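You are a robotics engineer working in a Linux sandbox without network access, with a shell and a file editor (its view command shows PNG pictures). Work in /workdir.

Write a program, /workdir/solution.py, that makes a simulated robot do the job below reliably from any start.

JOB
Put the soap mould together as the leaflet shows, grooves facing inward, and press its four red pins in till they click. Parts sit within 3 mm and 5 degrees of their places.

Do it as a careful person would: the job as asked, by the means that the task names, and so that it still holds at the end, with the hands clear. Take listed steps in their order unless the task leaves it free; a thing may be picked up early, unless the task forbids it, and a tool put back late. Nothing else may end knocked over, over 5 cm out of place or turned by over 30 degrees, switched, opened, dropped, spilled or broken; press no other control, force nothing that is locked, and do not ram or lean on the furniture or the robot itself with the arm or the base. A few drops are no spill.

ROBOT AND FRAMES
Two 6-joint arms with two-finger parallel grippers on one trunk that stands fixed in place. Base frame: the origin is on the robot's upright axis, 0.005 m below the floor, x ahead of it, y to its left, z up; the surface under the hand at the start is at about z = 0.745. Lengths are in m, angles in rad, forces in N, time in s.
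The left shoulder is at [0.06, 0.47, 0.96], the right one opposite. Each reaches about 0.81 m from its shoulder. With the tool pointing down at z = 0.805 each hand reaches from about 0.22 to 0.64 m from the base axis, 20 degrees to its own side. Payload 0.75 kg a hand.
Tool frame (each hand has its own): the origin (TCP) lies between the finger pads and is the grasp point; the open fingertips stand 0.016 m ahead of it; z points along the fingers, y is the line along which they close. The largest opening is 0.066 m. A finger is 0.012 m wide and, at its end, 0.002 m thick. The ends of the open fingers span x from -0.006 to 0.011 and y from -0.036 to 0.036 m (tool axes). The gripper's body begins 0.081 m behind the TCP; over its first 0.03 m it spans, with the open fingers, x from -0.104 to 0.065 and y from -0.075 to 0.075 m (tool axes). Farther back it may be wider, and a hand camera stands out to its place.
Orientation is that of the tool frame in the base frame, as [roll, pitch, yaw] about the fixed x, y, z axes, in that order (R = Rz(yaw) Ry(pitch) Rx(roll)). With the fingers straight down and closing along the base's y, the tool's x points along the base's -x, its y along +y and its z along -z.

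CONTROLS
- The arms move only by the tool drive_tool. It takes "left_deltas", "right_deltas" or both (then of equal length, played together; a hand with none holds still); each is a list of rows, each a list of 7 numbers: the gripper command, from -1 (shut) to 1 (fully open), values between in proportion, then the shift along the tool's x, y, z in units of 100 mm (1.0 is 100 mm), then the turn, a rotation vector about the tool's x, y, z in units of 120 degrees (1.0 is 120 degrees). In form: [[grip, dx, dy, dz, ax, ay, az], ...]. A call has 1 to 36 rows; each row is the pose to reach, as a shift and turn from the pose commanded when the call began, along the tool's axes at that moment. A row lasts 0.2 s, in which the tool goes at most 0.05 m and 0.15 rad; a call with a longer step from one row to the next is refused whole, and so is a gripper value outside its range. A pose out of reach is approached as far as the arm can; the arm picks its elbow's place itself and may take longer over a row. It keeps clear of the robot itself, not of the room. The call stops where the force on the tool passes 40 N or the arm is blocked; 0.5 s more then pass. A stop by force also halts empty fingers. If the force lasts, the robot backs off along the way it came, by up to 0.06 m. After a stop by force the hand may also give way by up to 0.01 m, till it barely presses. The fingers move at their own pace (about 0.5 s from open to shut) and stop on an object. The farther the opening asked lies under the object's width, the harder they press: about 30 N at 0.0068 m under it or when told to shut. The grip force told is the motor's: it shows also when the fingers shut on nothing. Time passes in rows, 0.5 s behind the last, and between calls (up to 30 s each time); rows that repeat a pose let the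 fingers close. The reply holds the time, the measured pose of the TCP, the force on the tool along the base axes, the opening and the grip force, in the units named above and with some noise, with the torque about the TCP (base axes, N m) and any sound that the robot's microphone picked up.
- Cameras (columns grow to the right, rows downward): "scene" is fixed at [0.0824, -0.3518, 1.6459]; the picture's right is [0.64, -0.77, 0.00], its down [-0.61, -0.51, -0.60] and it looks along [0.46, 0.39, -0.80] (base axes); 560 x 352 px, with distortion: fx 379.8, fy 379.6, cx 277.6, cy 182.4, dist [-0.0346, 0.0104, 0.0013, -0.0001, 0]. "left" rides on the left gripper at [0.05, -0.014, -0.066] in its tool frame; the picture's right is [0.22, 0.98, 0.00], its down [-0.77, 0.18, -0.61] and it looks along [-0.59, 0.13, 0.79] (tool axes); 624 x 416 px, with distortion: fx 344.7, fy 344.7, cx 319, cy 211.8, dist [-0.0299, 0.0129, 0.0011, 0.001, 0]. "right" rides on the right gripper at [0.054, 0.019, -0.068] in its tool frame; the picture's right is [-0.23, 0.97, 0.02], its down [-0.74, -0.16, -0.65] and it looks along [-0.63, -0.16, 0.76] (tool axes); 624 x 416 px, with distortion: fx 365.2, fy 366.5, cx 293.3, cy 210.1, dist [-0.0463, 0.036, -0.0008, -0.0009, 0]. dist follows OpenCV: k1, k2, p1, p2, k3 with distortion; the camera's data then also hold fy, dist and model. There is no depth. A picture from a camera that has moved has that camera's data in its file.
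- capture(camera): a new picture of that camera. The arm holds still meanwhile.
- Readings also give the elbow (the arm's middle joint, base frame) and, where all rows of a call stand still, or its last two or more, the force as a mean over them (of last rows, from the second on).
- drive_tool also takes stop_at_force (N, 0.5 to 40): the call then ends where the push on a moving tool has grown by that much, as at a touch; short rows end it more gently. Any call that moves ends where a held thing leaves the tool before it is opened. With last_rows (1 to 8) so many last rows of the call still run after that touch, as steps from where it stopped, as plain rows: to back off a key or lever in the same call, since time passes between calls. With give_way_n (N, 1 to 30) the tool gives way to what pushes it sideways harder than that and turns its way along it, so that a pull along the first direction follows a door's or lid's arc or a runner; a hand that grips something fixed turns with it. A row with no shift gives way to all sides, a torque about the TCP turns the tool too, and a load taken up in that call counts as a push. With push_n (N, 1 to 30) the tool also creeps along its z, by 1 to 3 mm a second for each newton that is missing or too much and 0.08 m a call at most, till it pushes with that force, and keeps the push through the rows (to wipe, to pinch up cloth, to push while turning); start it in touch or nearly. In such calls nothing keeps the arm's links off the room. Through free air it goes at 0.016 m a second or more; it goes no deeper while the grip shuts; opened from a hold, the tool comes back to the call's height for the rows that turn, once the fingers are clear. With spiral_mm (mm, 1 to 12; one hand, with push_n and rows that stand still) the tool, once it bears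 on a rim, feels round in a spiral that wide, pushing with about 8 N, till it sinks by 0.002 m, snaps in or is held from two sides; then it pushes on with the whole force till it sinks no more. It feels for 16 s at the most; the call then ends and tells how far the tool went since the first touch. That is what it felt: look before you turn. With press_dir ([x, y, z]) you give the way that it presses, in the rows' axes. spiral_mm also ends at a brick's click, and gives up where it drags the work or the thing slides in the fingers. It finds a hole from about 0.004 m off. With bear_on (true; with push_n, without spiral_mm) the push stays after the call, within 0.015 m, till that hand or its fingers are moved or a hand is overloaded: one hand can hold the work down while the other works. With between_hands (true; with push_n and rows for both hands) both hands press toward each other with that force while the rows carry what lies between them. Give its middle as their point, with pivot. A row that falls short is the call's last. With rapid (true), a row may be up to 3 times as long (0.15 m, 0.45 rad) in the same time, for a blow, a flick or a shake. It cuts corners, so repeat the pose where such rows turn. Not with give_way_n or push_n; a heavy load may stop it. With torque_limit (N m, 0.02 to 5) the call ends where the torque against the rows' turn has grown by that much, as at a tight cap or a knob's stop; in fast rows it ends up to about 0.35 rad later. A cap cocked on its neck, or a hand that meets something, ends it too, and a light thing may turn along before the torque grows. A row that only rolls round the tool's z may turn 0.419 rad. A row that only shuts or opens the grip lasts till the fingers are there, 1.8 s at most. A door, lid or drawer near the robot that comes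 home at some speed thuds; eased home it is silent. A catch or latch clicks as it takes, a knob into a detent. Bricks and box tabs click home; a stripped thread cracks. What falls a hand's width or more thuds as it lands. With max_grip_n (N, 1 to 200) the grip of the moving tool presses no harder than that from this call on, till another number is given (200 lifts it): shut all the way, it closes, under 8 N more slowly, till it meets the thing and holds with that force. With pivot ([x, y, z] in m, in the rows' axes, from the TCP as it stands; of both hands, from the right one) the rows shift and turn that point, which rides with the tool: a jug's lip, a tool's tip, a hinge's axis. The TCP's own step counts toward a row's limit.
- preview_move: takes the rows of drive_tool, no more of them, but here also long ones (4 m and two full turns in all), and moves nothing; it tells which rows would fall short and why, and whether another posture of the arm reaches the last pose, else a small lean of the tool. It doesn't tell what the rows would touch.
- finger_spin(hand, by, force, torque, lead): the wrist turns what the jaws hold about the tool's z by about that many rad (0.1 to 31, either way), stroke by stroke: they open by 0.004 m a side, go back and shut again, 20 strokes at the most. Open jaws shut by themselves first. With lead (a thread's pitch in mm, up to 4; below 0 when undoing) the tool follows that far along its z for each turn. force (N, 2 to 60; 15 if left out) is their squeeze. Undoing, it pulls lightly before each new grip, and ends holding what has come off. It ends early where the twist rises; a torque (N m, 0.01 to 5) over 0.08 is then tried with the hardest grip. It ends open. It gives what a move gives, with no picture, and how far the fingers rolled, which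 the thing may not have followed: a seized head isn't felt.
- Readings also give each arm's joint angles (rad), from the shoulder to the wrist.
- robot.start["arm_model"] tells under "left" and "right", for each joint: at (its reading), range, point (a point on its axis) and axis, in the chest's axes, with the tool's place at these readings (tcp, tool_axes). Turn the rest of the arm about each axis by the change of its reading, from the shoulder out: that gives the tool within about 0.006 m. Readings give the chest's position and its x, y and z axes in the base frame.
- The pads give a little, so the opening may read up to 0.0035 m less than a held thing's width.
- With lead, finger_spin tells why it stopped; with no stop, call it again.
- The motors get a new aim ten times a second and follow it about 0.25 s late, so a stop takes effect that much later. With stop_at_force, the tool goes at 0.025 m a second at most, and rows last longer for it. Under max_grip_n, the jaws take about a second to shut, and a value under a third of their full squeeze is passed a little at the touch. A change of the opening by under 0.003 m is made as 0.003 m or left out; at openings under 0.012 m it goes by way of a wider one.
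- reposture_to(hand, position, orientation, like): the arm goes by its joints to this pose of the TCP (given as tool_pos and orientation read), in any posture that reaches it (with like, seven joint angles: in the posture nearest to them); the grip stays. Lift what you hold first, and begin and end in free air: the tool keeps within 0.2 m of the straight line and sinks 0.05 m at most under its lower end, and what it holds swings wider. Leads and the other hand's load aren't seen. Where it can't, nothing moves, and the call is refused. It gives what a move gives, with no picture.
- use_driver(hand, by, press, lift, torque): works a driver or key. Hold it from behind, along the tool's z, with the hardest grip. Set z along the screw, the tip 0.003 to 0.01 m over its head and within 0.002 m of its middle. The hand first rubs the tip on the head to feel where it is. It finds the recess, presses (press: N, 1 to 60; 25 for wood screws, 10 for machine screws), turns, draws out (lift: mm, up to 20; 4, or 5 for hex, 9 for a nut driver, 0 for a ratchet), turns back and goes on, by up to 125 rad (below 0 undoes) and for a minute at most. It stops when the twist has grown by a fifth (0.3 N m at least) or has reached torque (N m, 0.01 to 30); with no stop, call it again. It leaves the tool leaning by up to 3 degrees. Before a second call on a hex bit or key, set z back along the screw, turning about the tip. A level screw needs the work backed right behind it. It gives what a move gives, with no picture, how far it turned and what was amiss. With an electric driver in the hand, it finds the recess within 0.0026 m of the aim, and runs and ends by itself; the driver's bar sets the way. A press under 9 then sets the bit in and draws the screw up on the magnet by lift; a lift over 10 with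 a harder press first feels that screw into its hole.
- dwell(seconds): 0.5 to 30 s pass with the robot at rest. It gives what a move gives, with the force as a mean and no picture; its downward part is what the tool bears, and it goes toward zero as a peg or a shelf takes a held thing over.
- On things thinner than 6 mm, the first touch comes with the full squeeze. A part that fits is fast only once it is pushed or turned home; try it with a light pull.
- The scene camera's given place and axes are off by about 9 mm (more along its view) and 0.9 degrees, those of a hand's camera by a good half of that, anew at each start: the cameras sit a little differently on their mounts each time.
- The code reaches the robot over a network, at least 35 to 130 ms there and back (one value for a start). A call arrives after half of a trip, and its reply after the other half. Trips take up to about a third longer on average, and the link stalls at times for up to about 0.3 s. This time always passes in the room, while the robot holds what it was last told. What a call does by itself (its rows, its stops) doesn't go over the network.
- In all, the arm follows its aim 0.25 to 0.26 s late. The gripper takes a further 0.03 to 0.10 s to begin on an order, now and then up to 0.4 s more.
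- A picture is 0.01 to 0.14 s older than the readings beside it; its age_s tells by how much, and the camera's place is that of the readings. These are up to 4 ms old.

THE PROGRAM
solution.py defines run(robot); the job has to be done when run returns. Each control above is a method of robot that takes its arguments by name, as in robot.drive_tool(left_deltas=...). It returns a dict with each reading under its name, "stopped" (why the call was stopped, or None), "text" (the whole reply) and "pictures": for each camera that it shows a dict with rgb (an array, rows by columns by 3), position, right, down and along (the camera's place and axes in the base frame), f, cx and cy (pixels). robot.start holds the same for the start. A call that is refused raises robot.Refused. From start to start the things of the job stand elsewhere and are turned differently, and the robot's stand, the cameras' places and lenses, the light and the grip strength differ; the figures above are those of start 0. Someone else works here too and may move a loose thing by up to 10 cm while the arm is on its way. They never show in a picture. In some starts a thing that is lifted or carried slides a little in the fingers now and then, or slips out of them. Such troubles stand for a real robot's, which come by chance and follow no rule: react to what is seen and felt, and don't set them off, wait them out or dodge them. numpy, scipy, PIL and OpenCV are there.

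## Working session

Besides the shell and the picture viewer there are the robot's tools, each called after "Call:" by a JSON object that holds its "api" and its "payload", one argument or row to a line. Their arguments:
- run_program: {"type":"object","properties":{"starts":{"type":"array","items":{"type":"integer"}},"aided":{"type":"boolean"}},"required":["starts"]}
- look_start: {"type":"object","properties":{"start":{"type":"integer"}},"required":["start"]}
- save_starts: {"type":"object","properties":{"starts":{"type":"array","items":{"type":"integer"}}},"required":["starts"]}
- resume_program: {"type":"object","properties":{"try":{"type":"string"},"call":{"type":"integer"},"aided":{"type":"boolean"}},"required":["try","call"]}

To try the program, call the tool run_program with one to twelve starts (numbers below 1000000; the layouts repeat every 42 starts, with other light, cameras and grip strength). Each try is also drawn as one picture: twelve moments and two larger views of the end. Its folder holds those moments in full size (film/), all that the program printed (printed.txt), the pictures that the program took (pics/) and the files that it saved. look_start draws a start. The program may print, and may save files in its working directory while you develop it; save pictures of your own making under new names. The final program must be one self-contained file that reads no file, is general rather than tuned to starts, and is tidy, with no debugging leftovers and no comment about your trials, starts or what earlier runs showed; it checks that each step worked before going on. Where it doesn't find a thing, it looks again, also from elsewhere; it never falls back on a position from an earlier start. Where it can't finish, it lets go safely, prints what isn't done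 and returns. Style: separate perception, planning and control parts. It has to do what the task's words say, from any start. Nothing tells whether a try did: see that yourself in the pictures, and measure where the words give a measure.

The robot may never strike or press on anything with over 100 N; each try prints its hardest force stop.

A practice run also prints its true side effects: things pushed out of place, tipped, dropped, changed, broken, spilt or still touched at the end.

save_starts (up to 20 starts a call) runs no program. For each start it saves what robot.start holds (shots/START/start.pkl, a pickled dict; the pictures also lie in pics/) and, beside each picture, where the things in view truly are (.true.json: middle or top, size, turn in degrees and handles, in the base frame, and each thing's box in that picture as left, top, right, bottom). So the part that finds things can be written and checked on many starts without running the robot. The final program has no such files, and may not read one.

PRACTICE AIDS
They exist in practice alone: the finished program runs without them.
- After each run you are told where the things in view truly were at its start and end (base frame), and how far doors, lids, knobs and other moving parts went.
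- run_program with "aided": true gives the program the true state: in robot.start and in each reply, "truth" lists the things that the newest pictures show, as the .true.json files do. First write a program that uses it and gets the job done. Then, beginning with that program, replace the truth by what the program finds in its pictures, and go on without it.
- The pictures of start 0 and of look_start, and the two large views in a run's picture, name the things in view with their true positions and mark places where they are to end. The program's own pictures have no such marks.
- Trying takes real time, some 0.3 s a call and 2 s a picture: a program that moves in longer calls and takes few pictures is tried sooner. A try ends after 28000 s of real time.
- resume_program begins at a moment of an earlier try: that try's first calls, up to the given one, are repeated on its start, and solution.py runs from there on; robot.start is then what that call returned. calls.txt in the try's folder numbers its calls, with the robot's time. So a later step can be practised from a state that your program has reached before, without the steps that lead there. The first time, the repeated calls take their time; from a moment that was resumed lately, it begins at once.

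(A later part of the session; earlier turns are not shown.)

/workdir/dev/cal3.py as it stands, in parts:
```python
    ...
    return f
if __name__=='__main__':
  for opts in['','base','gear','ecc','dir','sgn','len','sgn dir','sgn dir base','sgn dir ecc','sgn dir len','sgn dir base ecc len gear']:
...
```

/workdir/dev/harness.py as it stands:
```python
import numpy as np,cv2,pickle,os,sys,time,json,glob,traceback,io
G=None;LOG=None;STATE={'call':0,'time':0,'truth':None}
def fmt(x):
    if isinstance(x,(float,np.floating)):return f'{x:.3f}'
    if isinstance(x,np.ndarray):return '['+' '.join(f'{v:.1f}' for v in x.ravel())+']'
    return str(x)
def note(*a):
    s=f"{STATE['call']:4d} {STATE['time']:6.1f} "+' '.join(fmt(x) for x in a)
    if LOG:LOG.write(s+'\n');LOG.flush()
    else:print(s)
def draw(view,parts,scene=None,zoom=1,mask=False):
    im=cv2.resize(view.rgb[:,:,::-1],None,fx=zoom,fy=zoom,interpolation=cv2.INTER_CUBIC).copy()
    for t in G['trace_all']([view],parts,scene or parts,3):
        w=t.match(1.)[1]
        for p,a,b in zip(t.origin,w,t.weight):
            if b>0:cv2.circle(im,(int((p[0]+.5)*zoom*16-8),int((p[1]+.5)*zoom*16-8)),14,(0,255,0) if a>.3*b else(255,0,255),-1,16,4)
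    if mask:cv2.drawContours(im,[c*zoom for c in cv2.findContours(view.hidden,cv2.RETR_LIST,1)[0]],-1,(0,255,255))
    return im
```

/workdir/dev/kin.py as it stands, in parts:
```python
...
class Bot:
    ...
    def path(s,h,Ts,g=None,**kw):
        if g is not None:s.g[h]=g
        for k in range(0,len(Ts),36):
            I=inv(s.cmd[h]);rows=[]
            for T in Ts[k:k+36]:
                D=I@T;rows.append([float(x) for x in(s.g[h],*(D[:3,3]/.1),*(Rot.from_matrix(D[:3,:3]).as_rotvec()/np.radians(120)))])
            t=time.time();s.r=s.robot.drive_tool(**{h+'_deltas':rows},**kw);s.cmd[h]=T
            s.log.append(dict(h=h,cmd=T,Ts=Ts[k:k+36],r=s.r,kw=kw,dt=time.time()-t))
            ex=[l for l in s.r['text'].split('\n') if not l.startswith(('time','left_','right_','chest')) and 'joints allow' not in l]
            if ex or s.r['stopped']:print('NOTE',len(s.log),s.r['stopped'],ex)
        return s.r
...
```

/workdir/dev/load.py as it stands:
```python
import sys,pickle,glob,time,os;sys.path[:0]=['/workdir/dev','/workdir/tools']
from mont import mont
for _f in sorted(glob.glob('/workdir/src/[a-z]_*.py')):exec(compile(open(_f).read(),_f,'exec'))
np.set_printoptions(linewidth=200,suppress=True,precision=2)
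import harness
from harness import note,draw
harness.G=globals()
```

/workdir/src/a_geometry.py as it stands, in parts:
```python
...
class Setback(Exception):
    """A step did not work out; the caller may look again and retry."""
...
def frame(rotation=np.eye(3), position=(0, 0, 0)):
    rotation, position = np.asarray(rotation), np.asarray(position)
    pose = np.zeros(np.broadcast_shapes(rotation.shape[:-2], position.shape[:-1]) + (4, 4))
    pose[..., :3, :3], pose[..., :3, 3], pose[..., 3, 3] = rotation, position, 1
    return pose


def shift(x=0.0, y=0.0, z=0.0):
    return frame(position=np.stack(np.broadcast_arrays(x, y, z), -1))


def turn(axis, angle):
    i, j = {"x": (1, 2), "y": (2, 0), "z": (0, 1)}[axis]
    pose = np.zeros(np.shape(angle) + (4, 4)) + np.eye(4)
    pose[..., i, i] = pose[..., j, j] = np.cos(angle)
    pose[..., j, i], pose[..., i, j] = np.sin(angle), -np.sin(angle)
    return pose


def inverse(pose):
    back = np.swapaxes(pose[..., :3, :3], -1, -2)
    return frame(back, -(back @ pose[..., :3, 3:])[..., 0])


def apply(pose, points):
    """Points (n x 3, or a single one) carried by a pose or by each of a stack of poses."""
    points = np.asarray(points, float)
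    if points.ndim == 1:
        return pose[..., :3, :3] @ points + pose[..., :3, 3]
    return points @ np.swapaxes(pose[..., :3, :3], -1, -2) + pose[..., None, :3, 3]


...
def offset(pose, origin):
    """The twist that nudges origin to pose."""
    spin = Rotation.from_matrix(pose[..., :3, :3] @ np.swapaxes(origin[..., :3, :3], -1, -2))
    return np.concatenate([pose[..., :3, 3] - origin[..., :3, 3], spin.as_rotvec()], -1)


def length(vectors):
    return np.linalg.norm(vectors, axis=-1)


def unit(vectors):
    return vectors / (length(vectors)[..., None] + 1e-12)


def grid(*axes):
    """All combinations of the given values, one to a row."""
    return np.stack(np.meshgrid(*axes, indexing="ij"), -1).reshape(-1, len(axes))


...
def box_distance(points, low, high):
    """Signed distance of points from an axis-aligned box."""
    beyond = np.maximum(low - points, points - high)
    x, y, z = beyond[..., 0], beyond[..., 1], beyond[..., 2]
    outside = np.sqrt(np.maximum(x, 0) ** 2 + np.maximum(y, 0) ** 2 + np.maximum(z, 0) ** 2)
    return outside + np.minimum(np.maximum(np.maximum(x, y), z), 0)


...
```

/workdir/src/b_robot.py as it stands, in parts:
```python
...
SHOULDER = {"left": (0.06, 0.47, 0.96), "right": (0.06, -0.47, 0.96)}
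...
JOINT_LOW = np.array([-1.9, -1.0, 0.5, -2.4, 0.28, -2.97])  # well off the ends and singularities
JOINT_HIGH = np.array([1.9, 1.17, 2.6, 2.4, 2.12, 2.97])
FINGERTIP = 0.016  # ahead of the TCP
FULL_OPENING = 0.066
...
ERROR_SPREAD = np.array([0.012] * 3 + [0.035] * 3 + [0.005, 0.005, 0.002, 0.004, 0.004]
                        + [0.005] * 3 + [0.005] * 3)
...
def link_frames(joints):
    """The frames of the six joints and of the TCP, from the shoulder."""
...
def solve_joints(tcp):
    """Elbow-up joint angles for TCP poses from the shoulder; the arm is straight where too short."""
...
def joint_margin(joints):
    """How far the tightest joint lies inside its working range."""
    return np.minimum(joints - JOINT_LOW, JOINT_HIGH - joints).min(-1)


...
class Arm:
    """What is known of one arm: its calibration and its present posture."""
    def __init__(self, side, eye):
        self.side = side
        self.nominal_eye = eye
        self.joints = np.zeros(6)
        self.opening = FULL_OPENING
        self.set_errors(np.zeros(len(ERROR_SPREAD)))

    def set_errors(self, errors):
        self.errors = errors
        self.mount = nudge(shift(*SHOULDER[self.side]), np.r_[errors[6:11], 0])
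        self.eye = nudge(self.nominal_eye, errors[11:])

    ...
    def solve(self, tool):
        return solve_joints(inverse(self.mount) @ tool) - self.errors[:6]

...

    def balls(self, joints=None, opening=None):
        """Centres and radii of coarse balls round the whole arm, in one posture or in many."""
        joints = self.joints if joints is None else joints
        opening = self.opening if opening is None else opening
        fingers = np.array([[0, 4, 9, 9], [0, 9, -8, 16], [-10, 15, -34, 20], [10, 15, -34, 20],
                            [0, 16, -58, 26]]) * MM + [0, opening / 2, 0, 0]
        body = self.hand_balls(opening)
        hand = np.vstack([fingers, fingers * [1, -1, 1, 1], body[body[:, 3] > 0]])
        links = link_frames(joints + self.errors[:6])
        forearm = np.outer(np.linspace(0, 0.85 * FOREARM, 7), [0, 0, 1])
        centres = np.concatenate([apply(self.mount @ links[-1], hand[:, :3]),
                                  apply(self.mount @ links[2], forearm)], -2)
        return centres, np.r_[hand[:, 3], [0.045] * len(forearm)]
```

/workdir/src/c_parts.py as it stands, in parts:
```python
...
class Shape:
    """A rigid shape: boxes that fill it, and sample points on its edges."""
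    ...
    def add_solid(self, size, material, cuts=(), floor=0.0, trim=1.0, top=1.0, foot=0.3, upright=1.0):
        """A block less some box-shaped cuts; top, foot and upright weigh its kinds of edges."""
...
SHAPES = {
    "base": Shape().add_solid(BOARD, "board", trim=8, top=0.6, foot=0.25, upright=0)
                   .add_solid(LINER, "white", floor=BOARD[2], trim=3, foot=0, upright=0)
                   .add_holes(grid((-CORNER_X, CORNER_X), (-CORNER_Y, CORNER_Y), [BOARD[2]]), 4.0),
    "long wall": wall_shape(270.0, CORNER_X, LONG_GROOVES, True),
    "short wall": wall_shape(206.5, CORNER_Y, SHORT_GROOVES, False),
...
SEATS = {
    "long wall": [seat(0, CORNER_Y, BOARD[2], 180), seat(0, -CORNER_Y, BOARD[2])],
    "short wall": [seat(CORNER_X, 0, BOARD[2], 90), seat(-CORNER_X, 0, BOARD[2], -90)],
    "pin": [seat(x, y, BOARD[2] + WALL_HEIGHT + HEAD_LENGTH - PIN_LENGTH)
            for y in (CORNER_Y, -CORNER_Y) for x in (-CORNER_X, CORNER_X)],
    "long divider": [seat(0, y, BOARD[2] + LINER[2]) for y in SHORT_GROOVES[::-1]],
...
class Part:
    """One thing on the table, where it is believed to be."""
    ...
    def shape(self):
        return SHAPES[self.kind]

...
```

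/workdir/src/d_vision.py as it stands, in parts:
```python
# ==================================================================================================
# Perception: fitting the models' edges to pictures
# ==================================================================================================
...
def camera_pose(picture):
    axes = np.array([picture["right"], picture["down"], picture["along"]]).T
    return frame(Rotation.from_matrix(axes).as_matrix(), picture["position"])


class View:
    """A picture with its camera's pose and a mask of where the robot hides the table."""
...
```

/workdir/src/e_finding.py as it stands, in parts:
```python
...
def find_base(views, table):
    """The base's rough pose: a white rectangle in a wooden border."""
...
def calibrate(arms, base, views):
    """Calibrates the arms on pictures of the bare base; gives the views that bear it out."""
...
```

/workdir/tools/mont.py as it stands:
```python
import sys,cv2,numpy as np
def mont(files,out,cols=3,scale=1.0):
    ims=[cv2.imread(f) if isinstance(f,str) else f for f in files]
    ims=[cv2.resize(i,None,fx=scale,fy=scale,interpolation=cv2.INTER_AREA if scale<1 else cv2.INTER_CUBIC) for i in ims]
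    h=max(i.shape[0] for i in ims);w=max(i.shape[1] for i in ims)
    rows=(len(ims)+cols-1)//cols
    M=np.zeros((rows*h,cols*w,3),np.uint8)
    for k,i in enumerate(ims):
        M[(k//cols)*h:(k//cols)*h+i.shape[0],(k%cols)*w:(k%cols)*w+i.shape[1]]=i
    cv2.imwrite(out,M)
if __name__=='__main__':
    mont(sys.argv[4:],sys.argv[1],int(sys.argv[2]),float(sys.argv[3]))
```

```bash
cd /workdir; python - <<'E'
p='src/b_robot.py';s=open(p).read()
s=s.replace('''        self.opening = FULL_OPENING
        self.set_errors''','''        self.opening = FULL_OPENING
        self.load, self.hold = None, np.eye(4)  # the part in the hand, and its pose from the TCP
        self.set_errors''')
s=s.replace('''    def balls(self, joints=None, opening=None):
        """Centres and radii of coarse balls round the whole arm, in one posture or in many."""''','''    def balls(self, joints=None, opening=None, loaded=False):
        """Centres and radii of coarse balls round the whole arm, in one posture or in many."""''')
s=s.replace('''        links = link_frames(joints + self.errors[:6])
        forearm =''','''        if loaded and self.load:
            load = self.load.balls()
            hand = np.r_[hand, np.c_[apply(self.hold, load[:, :3]), load[:, 3]]]
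        links = link_frames(joints + self.errors[:6])
        forearm =''')
s=s.replace('''FINGERTIP = 0.016''','''REST = np.array([0, -0.4, 2.15, 0, 1.3, 0])  # a posture out of the way
PLATFORM = np.array([[-1, -1, 0], [0.16, 1, 0.84]])  # the box that carries the shoulders
FINGERTIP = 0.016''')
open(p,'w').write(s)
p='src/c_parts.py';s=open(p).read()
s+='''

class Bench:
    """The robot's arms, the table and the things on it."""

    def __init__(self, arms, table):
        self.arms, self.table = arms, table
        self.base, self.parts = None, []

    def other(self, arm):
        return self.arms[arm is self.arms[0]]

    @property
    def mould(self):
        return [self.base] + [part for part in self.parts if part.seat is not None]

    @property
    def resting(self):
        return [part for part in self.parts if all(part is not arm.load for arm in self.arms)]

    def seat_pose(self, kind, index):
        local = SEATS[kind][index]
        return self.base.pose @ frame(local[:3, :3], local[:3, 3] * self.base.scale)

    def clearance(self, centres, radii, ignore=()):
        """How far each set of balls stays from the furniture and the resting things."""
        gaps = np.minimum(centres[..., 2] - self.table, box_distance(centres, *PLATFORM))
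        for part in self.resting:
            if part not in ignore:
                corners = apply(part.pose, grid(*zip(part.shape.low, part.shape.high)) * part.scale)
                low, high = corners.min(0) - 0.08, corners.max(0) + 0.08
                near = (centres[..., 2] < high[2]) & (centres[..., 0] > low[0])
                near &= (centres[..., 1] > low[1]) & (centres[..., 1] < high[1])
                gaps[near] = np.minimum(gaps[near], part.distance(centres[near]))
        return (gaps - radii).min(-1)
'''
open(p,'w').write(s)
E
cat > src/f_planning.py <<'E'
# ==================================================================================================
# Planning: ways through free air, and places to look from
# ==================================================================================================

ELBOW_ROOM = 0.025  # kept from everything in free air
JOINT_PACE = np.array([1.6, 1.6, 1.3, 1.0, 1.0, 1.0])  # relative time that a radian takes


def travel(start, goal):
    return length((goal - start) * JOINT_PACE)


def gap_between(first, second):
    """The gap between two sets of balls, or between each pair of many."""
    (a, a_radii), (b, b_radii) = first, second
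    squares = (a * a).sum(-1)[..., :, None] + (b * b).sum(-1)[..., None, :] - 2 * a @ b.swapaxes(-1, -2)
    return (np.sqrt(np.abs(squares)) - a_radii[:, None] - b_radii).min((-1, -2))


def room(bench, arm, joints):
    """The free room round an arm and its load in each of these postures."""
    balls = arm.balls(joints, loaded=True)
    return np.minimum(bench.clearance(*balls), gap_between(balls, bench.other(arm).balls(loaded=True)))


def joint_path(corners, step):
    legs = [np.linspace(a, b, int(travel(a, b) / step) + 2)[1:] for a, b in zip(corners, corners[1:])]
    return np.vstack([corners[0], *legs])


def plan_transit(bench, arm, goal):
    """Postures by way of which the arm gets to the goal without touching anything."""
    start, lift = arm.joints, np.array([0, -1, 0, 0, 0, 0])
    ends, vias = room(bench, arm, np.array([start, goal])), [[]]
    for amount in (0.08, 0.16, 0.3, 0.5):
        first, last = start + amount * lift, goal + amount * lift
        vias += [[first], [last], [(first + last) / 2], [first, last]]
        for waist in (start[0], goal[0], 0):
            vias.append([first, np.r_[waist, REST[1:3], (start + goal)[3:] / 2], last])
    scatter = np.random.default_rng(0).normal(size=(40, 6)) * [0.3, 0.3, 0.3, 0.6, 0.4, 0.6]
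    vias += [[start + 0.1 * lift, (start + goal) / 2 + 0.3 * lift + s, goal + 0.1 * lift] for s in scatter]
    ways = [np.array([start, *(np.clip(q, JOINT_LOW, JOINT_HIGH) for q in via), goal]) for via in vias]
    for way in sorted(ways, key=lambda way: travel(way[:-1], way[1:]).sum()):
        path = joint_path(way, 0.06)
        needed = np.minimum(ends[0] + 0.03 * travel(start, path), ends[1] + 0.03 * travel(path, goal))
        if (room(bench, arm, path) > np.minimum(needed, ELBOW_ROOM) - 0.003).all():
            return way
    raise Setback(f"the {arm.side} arm finds no free way")


def viewpoints(arm, target, distances, slants):
    """Postures from which the camera has the target in the part of its picture that is free."""
    bearings = [(distance, slant, azimuth) for distance in distances for slant in np.multiply(slants, DEG)
                for azimuth in np.linspace(0, 2 * np.pi, int(24 * np.sin(slant)) + 1, endpoint=False)]
    distance, slant, azimuth = np.array(bearings).T[..., None]
    cameras = (shift(*target) @ turn("z", azimuth) @ turn("y", slant + np.pi) @ shift(z=-distance)
               @ turn("z", np.arange(0, 360, 20) * DEG) @ turn("x", -0.25))
    joints = arm.solve(cameras.reshape(-1, 4, 4) @ inverse(arm.eye))
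    return joints[joint_margin(joints) > 0.1]


def first_free(bench, arm, postures):
    """The first of these postures in which the arm has room and stays over the table."""
    for batch in np.array_split(postures, len(postures) // 40 + 1):
        x, y, _ = arm.tool(batch)[:, :3, 3].T
        free = (room(bench, arm, batch) > 1.2 * ELBOW_ROOM) & (x < 0.72) & (np.abs(y) < 0.6)
        if free.any():
            return batch[free.argmax()]
    raise Setback(f"the {arm.side} hand finds no place to look from")


def plan_look(bench, arm, target, distance, earlier=()):
    """A handy posture to look down on a target, from another direction than the earlier views."""
    postures = viewpoints(arm, target, (distance, 1.3 * distance), (0, 12, 24, 36, 48))
    sight = arm.camera(postures)[:, :3, 3] - target
    cost = 0.3 * travel(arm.joints, postures) - 3 * unit(sight)[:, 2] + 2 * length(sight) / distance
    for view in earlier:
        cost += 4 * np.maximum(0.55 - length(unit(sight) - unit(view.pose[:3, 3] - target)), 0)
    return first_free(bench, arm, postures[np.argsort(cost)])


def plan_calibration(bench, arm, count, earlier=()):
    """Postures that show the base and together tell most about the arm's errors, as a round trip."""
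    postures = viewpoints(arm, bench.base.middle, (0.22, 0.3), (0, 15, 30, 45))
    centres, radii = arm.balls(postures)
    safe = (centres[..., 2] - radii).min(1) > bench.table + 0.11
    safe &= (apply(inverse(bench.base.pose), centres)[..., 1] + radii).max(1) < 0.1
    postures = postures[safe & (np.abs(postures[:, 3]) < 1.6)]
    postures = np.vstack([*earlier, postures[room(bench, arm, postures) > 0.05]])
    errors, cameras, slopes = arm.errors, arm.camera(postures), []
    for change in np.diag(ERROR_SPREAD):
        arm.set_errors(errors + change)
        slopes.append(offset(arm.camera(postures), cameras) / np.repeat(CAMERA_SLACK, 3))
    arm.set_errors(errors)
    gains = np.einsum("ink,jnk->nij", slopes, slopes)
    known, chosen, trip = np.eye(len(errors)) + gains[:len(earlier)].sum(0), [], [arm.joints]
    for _ in range(count):
        worth = np.linalg.slogdet(known + gains)[1]
        worth[chosen] = -np.inf
        chosen.append(worth.argmax())
        known += gains[chosen[-1]]
    chosen.sort(key=lambda k: postures[k, 5])
    trip = [postures[chosen.pop(0)]]
    while chosen:
        trip.append(postures[chosen.pop(travel(trip[-1], postures[chosen]).argmin())])
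    return trip
E
sed -i 's/    known, chosen, trip = np.eye(len(errors)) + gains\[:len(earlier)\].sum(0), \[\], \[arm.joints\]/    known, chosen = np.eye(len(errors)) + gains[:len(earlier)].sum(0), []/' src/f_planning.py
cat > src/h_driver.py <<'E'
# ==================================================================================================
# Control: driving the soft arms
# ==================================================================================================

ROW_SHIFT, ROW_TURN = 0.1, 120 * DEG  # the units of drive_tool
FREE_PACE = (0.042, 0.13)  # most shift and turn in one row


class Friction:
    """A joint moves only once its command leads it by centre ± width; both are learnt on the way."""

    def __init__(self):
        self.state = np.array([[0, -10, 5, 2, -5, 0], [6, 15, 3.5, 2.5, 2, 1]]).T * 1e-3
        self.usual = self.state.copy()
        self.doubt = np.array([np.diag([0.004, 0.2 * width]) ** 2 for width in self.state[:, 1]])
        self.covariance = self.doubt.copy()

    def lead(self, direction):
        return self.state[:, 0] + direction * self.state[:, 1]

    def forget(self, distance):
        keep = np.exp(-distance / np.array([0.15, 3.0]))
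        self.state = self.usual + keep * (self.state - self.usual)
        self.covariance = self.doubt + np.outer(keep, keep) * (self.covariance - self.doubt)

    def learn(self, lead, motion):
        """Takes in the leads at the end of a short free move, and how far each joint went."""
        beyond = lead - self.state[:, 0]
        moved = np.abs(motion) > [0.0006, 0.0008, 0.0015, 0.0015, 0.0015, 0.0015]
        rows = np.c_[np.ones(6), np.sign(np.where(moved, motion, beyond))]
        rows *= (moved | (np.abs(beyond) > self.state[:, 1]))[:, None]
        shared = np.einsum("nij,nj->ni", self.covariance, rows)
        gain = shared / ((shared * rows).sum(1) + 0.001 ** 2)[:, None]
        self.state = self.state + gain * (lead - (rows * self.state).sum(1))[:, None]
        self.covariance = self.covariance - gain[:, :, None] * shared[:, None]
        self.usual = self.usual + 0.03 * (self.state - self.usual)


def read_joints(reading, side):
    tcp = frame(Rotation.from_euler("xyz", reading[f"{side}_orientation"]).as_matrix(),
                np.subtract(reading[f"{side}_tool_pos"], SHOULDER[side]))
    return solve_joints(tcp)


class Driver:
    """Turns joint paths into rows for drive_tool, and keeps the arms' models up to date."""

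    def __init__(self, robot):
        self.robot, self.arms = robot, []
        for side in SIDES:
            tool = shift(*SHOULDER[side]) @ link_frames(read_joints(robot.start, side))[-1]
            camera = camera_pose(robot.capture(camera=side)["pictures"][side])
            self.arms.append(Arm(side, inverse(tool) @ camera))
        self.take_in(robot.start)
        self.friction = {arm: Friction() for arm in self.arms}
        self.command = {arm: arm.joints for arm in self.arms}
        self.jaws = {arm: FULL_OPENING for arm in self.arms}

    def take_in(self, reading):
        self.reading = {key: value for key, value in reading.items() if key != "pictures"}
        for arm in self.arms:
            arm.joints, arm.opening = read_joints(reading, arm.side), reading[f"{arm.side}_opening"]
            if arm.load:
                arm.load.pose = arm.tool() @ arm.hold

    def capture(self, arm=None):
        """A new view from an arm's camera, or from the scene camera."""
        name = arm.side if arm else "scene"
        return View(self.robot.capture(camera=name)["pictures"][name], self.arms, arm)

    def send(self, arm, commands, **options):
        """Plays joint commands, one to a row; tells whether all of them ran."""
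        for first in range(0, len(commands), 36):
            batch = np.array(commands[first:first + 36])
            moves = inverse(link_frames(self.command[arm])[-1]) @ link_frames(batch)[-1]
            rows = offset(moves, np.eye(4)) / np.repeat([ROW_SHIFT, ROW_TURN], 3)
            grip = np.full(len(rows), np.clip(2 * self.jaws[arm] / FULL_OPENING - 1, -1, 1))
            reply = self.robot.drive_tool(**{f"{arm.side}_deltas": np.c_[grip, rows].tolist()}, **options)
            self.take_in(reply)
            if reply["stopped"] or "out of reach" in reply["text"]:
                self.command[arm] = arm.joints + self.friction[arm].lead(0)
                return False
            self.command[arm] = batch[-1]
        return True

    def follow(self, arm, commands, pace=FREE_PACE, rest=0):
        """Goes along a dense path of joint commands in as few rows as the pace allows."""
        commands = joint_path([self.command[arm], *commands], 0.008)
        poses = link_frames(commands)[-1]
        steps = offset(poses[1:], poses[:-1])
        time = np.r_[0, np.cumsum(np.maximum(length(steps[:, :3]) / pace[0], length(steps[:, 3:]) / pace[1]))]
        count = int(time[-1]) + 1
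        rows = np.minimum(np.searchsorted(time, np.arange(1, count) * time[-1] / count), len(time) - 1)
        self.friction[arm].forget(travel(commands[:-1], commands[1:]).sum())
        return self.send(arm, [*commands[rows], *[commands[-1]] * (1 + rest)])

    def transit(self, arm, way):
        if not self.follow(arm, way[1:] + self.friction[arm].lead(0), rest=1):
            raise Setback(f"the {arm.side} arm was stopped on its way")
E
cat > src/j_job.py <<'E'
# ==================================================================================================
# The job
# ==================================================================================================

NOMINAL_TABLE = 0.745


class Job:
    def __init__(self, robot):
        self.driver = Driver(robot)
        self.bench = Bench(self.driver.arms, NOMINAL_TABLE)

    def go(self, arm, posture):
        self.driver.transit(arm, plan_transit(self.bench, arm, posture))

    def work(self):
        bench, driver = self.bench, self.driver
        for arm in bench.arms:
            self.go(arm, REST)
        scene = driver.capture()
        pose, score = find_base([scene], bench.table)
        note("base", score, pose[:3, 3] / MM)  #DBG
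        bench.base = Part("base", pose, 1.0)
        views = []
        for arm in bench.arms:
            for posture in plan_calibration(bench, arm, 9):
                self.go(arm, posture)
                views.append(driver.capture(arm))
            self.go(arm, REST)
        self.cal = calibrate(bench.arms, bench.base, views)
        bench.table = bench.base.pose[2, 3]
        self.survey = []
        SHAPES["guard"] = Shape().add_solid((1000, 200, 260), "white")
        bench.parts = [bench.base, Part("guard", bench.base.pose @ shift(y=0.22), 1)]
        for arm, sign in zip(bench.arms, (1, -1)):
            for x, y in ((0.36, 0.5), (0.58, 0.5), (0.58, 0.27), (0.46, 0.36), (0.36, 0.27), (0.3, 0.06)):
                self.go(arm, plan_look(bench, arm, np.array([x, sign * y, bench.table]), 0.32))
                self.survey.append(driver.capture(arm))
            self.go(arm, REST)
        self.scene = scene
        checkpoint(self, "survey")  #DBG


def run(robot):
    Job(robot).work()
E
cat >> dev/harness.py <<'E'
class P(pickle.Pickler):
    def persistent_id(s,o):
        if isinstance(o,Recorder):return 'robot'
        if isinstance(o,type) and o.__module__==G['__name__'] and G.get(o.__name__) is o:return o.__name__
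class U(pickle.Unpickler):
    def persistent_load(s,n):return STATE.get('robot') if n=='robot' else G[n]
def dump(o,f):
    with open(f,'wb') as h:P(h).dump(o)
def undump(f):return U(open(f,'rb')).load()
def checkpoint(job,name):
    if LOG:note('CHECKPOINT',name);dump(job,f"ck_{STATE['call']:04d}_{name.replace(' ','_')}.pkl")
def keep(name,*o):
    if LOG:dump(o,f"k_{STATE['call']:04d}_{name.replace(' ','_')}.pkl")
class Recorder:
    def __init__(s,robot):s.robot=robot;s.start=robot.start;s.Refused=robot.Refused;s.f=open('rec.pkl','wb');s.put('start',{},robot.start)
    def put(s,n,kw,r):
        r=dict(r);r['pictures']={c:{k:v for k,v in p.items() if k!='rgb'} for c,p in r.get('pictures',{}).items()}
        pickle.dump((STATE['call'],n,kw,r),s.f);s.f.flush()
    def __getattr__(s,n):
        def call(**kw):
            try:r=getattr(s.robot,n)(**kw)
            except Exception as e:note('REFUSED',e);raise
            STATE['call']+=1;STATE['time']=r.get('time',STATE['time']);STATE['truth']=r.get('truth');s.put(n,kw,r)
            if n!='capture':
                ex=[l for l in r['text'].split('\n') if not l.startswith(('time','left_','right_','chest')) and 'joints allow' not in l]
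                if ex or r['stopped']:note('TEXT',r['stopped'],ex)
            return r
        return call
def main(robot,g,run,resume=None,action=None):
    global G,LOG
    G=g;LOG=open('notes.txt','w');t=time.process_time();t0=time.time()
    if resume:STATE['call']=int(os.path.basename(resume).split('_')[1])
    R=STATE['robot']=Recorder(robot)
    try:
        if resume:
            note('RESUME',resume);job=undump(resume)
            if action:exec(compile(open(action).read(),action,'exec'),G);G['act'](job)
            else:job.work()
        elif action:exec(compile(open(action).read(),action,'exec'),G);G['act'](G['Job'](R))
        else:run(R)
    except Exception:note('CRASH',traceback.format_exc());print(traceback.format_exc()[-600:])
    finally:note('END cpu',time.process_time()-t,'real',time.time()-t0)
def records(d):
    f=open(d+'/rec.pkl','rb');out=[]
    try:
        while 1:out.append(pickle.load(f))
    except EOFError:return out
E
cat > tools/build.py <<'E'
"""build.py final | [resume=ck.pkl] [action=file.py]"""
import sys,glob,re
src='\n\n'.join(open(f).read() for f in sorted(glob.glob('/workdir/src/[a-z]_*.py')))
if 'final' in sys.argv:
    src=''.join(l for l in src.splitlines(True) if '#DBG' not in l)
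else:
    o=dict(a.split('=') for a in sys.argv[1:]);o={k:glob.glob('/workdir/'+v)[0] for k,v in o.items()};print(o)
    src+=f'''

import sys;sys.path.insert(0,'/workdir/dev');import harness
from harness import note,checkpoint,keep
cv2.setNumThreads(1)
_run=run
def run(robot):harness.main(robot,globals(),_run,**{o!r})
'''
compile(src,'solution.py','exec')
open('/workdir/solution.py','w').write(src);print(len(src.splitlines()),'lines')
E
sed -i 's/from harness import note,draw/from harness import note,draw,checkpoint,keep,undump,dump,records/' dev/load.py
python tools/build.py
```

```text
{}
1153 lines
```

Call:
{"api": "run_program", "payload": {
  "starts": [0,1],
  "aided": true
}}

```text
start 0: the program ran to its end; ended at 112 s after 69 calls; force stops 0; side effects: none; picture: runs/010_start0/film.png
truly, at the start (base frame, m): long mould wall middle [0.535, 0.209, 0.766], turned 4.0 degrees; short mould wall middle [0.575, 0.333, 0.766], turned -30.0 degrees; long mould wall middle [0.544, 0.25, 0.766], turned 1.0 degrees; short mould wall middle [0.667, 0.45, 0.766], turned -165.0 degrees; long divider middle [0.552, -0.195, 0.772], turned 165.0 degrees; long divider middle [0.544, -0.223, 0.772], turned 165.0 degrees; short divider middle [0.536, -0.251, 0.772], turned 165.0 degrees; short divider middle [0.529, -0.278, 0.772], turned 165.0 degrees; short divider middle [0.521, -0.306, 0.772], turned 165.0 degrees; short divider middle [0.514, -0.334, 0.772], turned 165.0 degrees; locking pin middle [0.361, 0.232, 0.752], turned -144.0 degrees; locking pin middle [0.392, -0.185, 0.752], turned 157.0 degrees; locking pin middle [0.387, -0.024, 0.752], turned 135.0 degrees; locking pin middle [0.393, -0.276, 0.752], turned -155.0 degrees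; pin block middle [0.356, 0.028, 0.761], turned -96.0 degrees; mould base middle [0.535, 0.008, 0.756], turned -92.0 degrees
truly, at the end (base frame, m): long mould wall middle [0.535, 0.209, 0.766], turned 4.0 degrees; short mould wall middle [0.575, 0.333, 0.766], turned -30.0 degrees; long mould wall middle [0.544, 0.25, 0.766], turned 1.0 degrees; short mould wall middle [0.667, 0.45, 0.766], turned -165.0 degrees; long divider middle [0.552, -0.195, 0.772], turned 165.0 degrees; long divider middle [0.544, -0.223, 0.772], turned 165.0 degrees; short divider middle [0.536, -0.251, 0.772], turned 165.0 degrees; short divider middle [0.529, -0.278, 0.772], turned 165.0 degrees; short divider middle [0.521, -0.306, 0.772], turned 165.0 degrees; short divider middle [0.514, -0.334, 0.772], turned 165.0 degrees; locking pin middle [0.361, 0.232, 0.752], turned -144.0 degrees; locking pin middle [0.392, -0.185, 0.752], turned 157.0 degrees; locking pin middle [0.387, -0.024, 0.752], turned 135.0 degrees; locking pin middle [0.393, -0.276, 0.752], turned -155.0 degrees; divider holder middle [0.533, -0.264, 0.755], turned -105.0 degrees

start 1: the program ran to its end; ended at 110 s after 69 calls; force stops 0; side effects: none; picture: runs/010_start1/film.png
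truly, at the start (base frame, m): long mould wall middle [0.505, 0.208, 0.758], turned -15.0 degrees; short mould wall middle [0.614, 0.272, 0.758], turned -8.0 degrees; long mould wall middle [0.537, 0.251, 0.758], turned -9.0 degrees; short mould wall middle [0.688, 0.397, 0.758], turned 97.0 degrees; long divider middle [0.504, -0.226, 0.764], turned -157.0 degrees; long divider middle [0.515, -0.252, 0.764], turned -157.0 degrees; short divider middle [0.526, -0.278, 0.764], turned -157.0 degrees; short divider middle [0.537, -0.304, 0.764], turned -157.0 degrees; short divider middle [0.549, -0.33, 0.764], turned -157.0 degrees; short divider middle [0.56, -0.356, 0.764], turned -157.0 degrees; locking pin middle [0.534, 0.355, 0.745], turned -13.0 degrees; locking pin middle [0.359, -0.139, 0.745], turned -168.0 degrees; locking pin middle [0.365, 0.128, 0.745], turned -149.0 degrees; locking pin middle [0.383, -0.221, 0.745], turned 139.0 degrees; pin block middle [0.368, 0.006, 0.753], turned -106.0 degrees; divider holder middle [0.532, -0.291, 0.747], turned -67.0 degrees
truly, at the end (base frame, m): long mould wall middle [0.505, 0.208, 0.758], turned -15.0 degrees; short mould wall middle [0.614, 0.272, 0.758], turned -8.0 degrees; long mould wall middle [0.537, 0.251, 0.758], turned -9.0 degrees; short mould wall middle [0.688, 0.397, 0.758], turned 97.0 degrees; long divider middle [0.504, -0.226, 0.764], turned -157.0 degrees; long divider middle [0.515, -0.252, 0.764], turned -157.0 degrees; short divider middle [0.526, -0.278, 0.764], turned -157.0 degrees; short divider middle [0.537, -0.304, 0.764], turned -157.0 degrees; short divider middle [0.549, -0.33, 0.764], turned -157.0 degrees; short divider middle [0.56, -0.356, 0.764], turned -157.0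 degrees; locking pin middle [0.534, 0.355, 0.745], turned -13.0 degrees; locking pin middle [0.359, -0.139, 0.745], turned -168.0 degrees; locking pin middle [0.365, 0.128, 0.745], turned -149.0 degrees; locking pin middle [0.383, -0.221, 0.745], turned 139.0 degrees; divider holder middle [0.532, -0.291, 0.747], turned -67.0 degrees
```

```bash
cd /workdir; cat runs/010_*/notes.txt; python tools/mont.py tmp/m.png 6 0.45 $(ls runs/010_start1/pics/*.png | tail -n +6 | head -31)
```

```text
   5    5.3 base 0.723 [534.8 16.5 745.0]
  43   78.3 cal 18 18 18 1.283 0.993
  43   78.3 cal 18 18 18 0.956 0.994
  43   78.3 cal 18 18 18 0.915 0.994
  69  111.5 CHECKPOINT survey
  69  111.5 END cpu 6.571 real 90.746
   5    5.2 base 0.910 [555.4 27.4 745.0]
  43   75.2 cal 18 12 12 2.008 0.974
  43   75.2 cal 18 18 18 0.991 0.974
  43   75.2 cal 18 18 18 1.011 0.974
  69  110.1 CHECKPOINT survey
  69  110.1 END cpu 6.715 real 89.974
```

View /workdir/tmp/m.png

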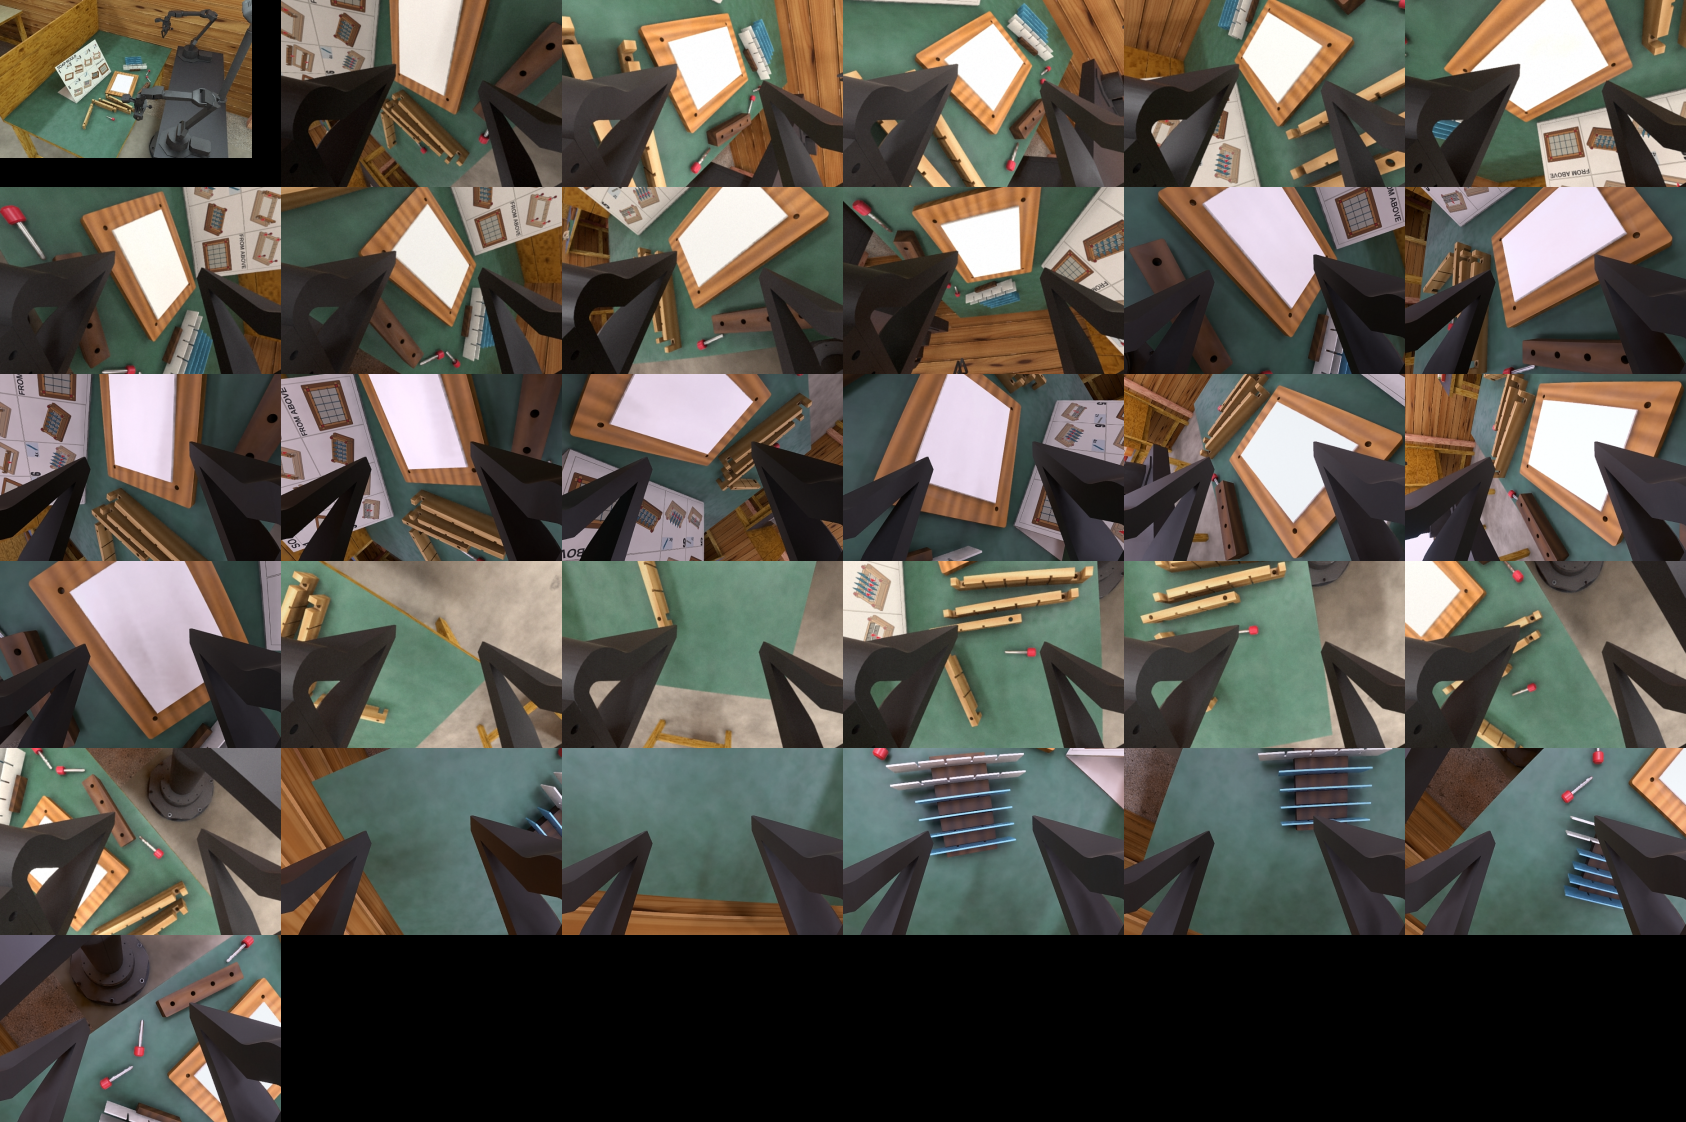

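```bash
cd /workdir; python - <<'E'
p='src/f_planning.py';s=open(p).read()
old=s[s.index("def plan_calibration("):s.index("    for _ in range(count):\n        worth")]
new='''def plan_calibration(bench, arm, count):
    """Postures that show the base and together tell most about the arm's errors, in a handy order."""
    middle = bench.base.middle
    postures = viewpoints(arm, middle, (0.2, 0.27, 0.36), (0, 15, 30, 45))
    centres, radii = arm.balls(postures)
    safe = (centres[..., 2] - radii).min(1) > bench.table + 0.11
    safe &= (apply(inverse(bench.base.pose), centres)[..., 1] + radii).max(1) < 0.1
    postures = postures[safe & (np.abs(postures[:, 3]) < 1.6)]
    postures = postures[room(bench, arm, postures) > 0.05]
    errors, cameras = arm.errors, arm.camera(postures)
    changed = [motion @ cameras for motion in (*shift(*0.03 * np.eye(3)), turn("z", 0.03))]
    changed.append(frame(cameras[:, :3, :3], middle + 1.03 * (cameras[:, :3, 3] - middle)))
    for change in np.diag(ERROR_SPREAD):
        arm.set_errors(errors + change)
        changed.append(arm.camera(postures))
    arm.set_errors(errors)
    slopes = [offset(poses, cameras) / np.repeat(CAMERA_SLACK, 3) for poses in changed]
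    gains = np.einsum("ink,jnk,n->nij", slopes, slopes, 0.25 / length(cameras[:, :3, 3] - middle))
    known, chosen = np.eye(len(slopes)), []
'''
s=s.replace(old,new)
open(p,'w').write(s)
p='src/j_job.py';s=open(p).read()
s=s.replace("plan_calibration(bench, arm, 9)","plan_calibration(bench, arm, 11)").replace("((0.36, 0.5), (0.58, 0.5), (0.58, 0.27), (0.46, 0.36), (0.36, 0.27), (0.3, 0.06))","((0.32, 0.06), (0.36, 0.25), (0.56, 0.25), (0.47, 0.35), (0.6, 0.44), (0.38, 0.46))").replace("bench.table]), 0.32))","bench.table]), 0.35))")
open(p,'w').write(s)
E
python tools/build.py; rm -rf runs/00[2356789]_*
```

```text
{}
1157 lines
```

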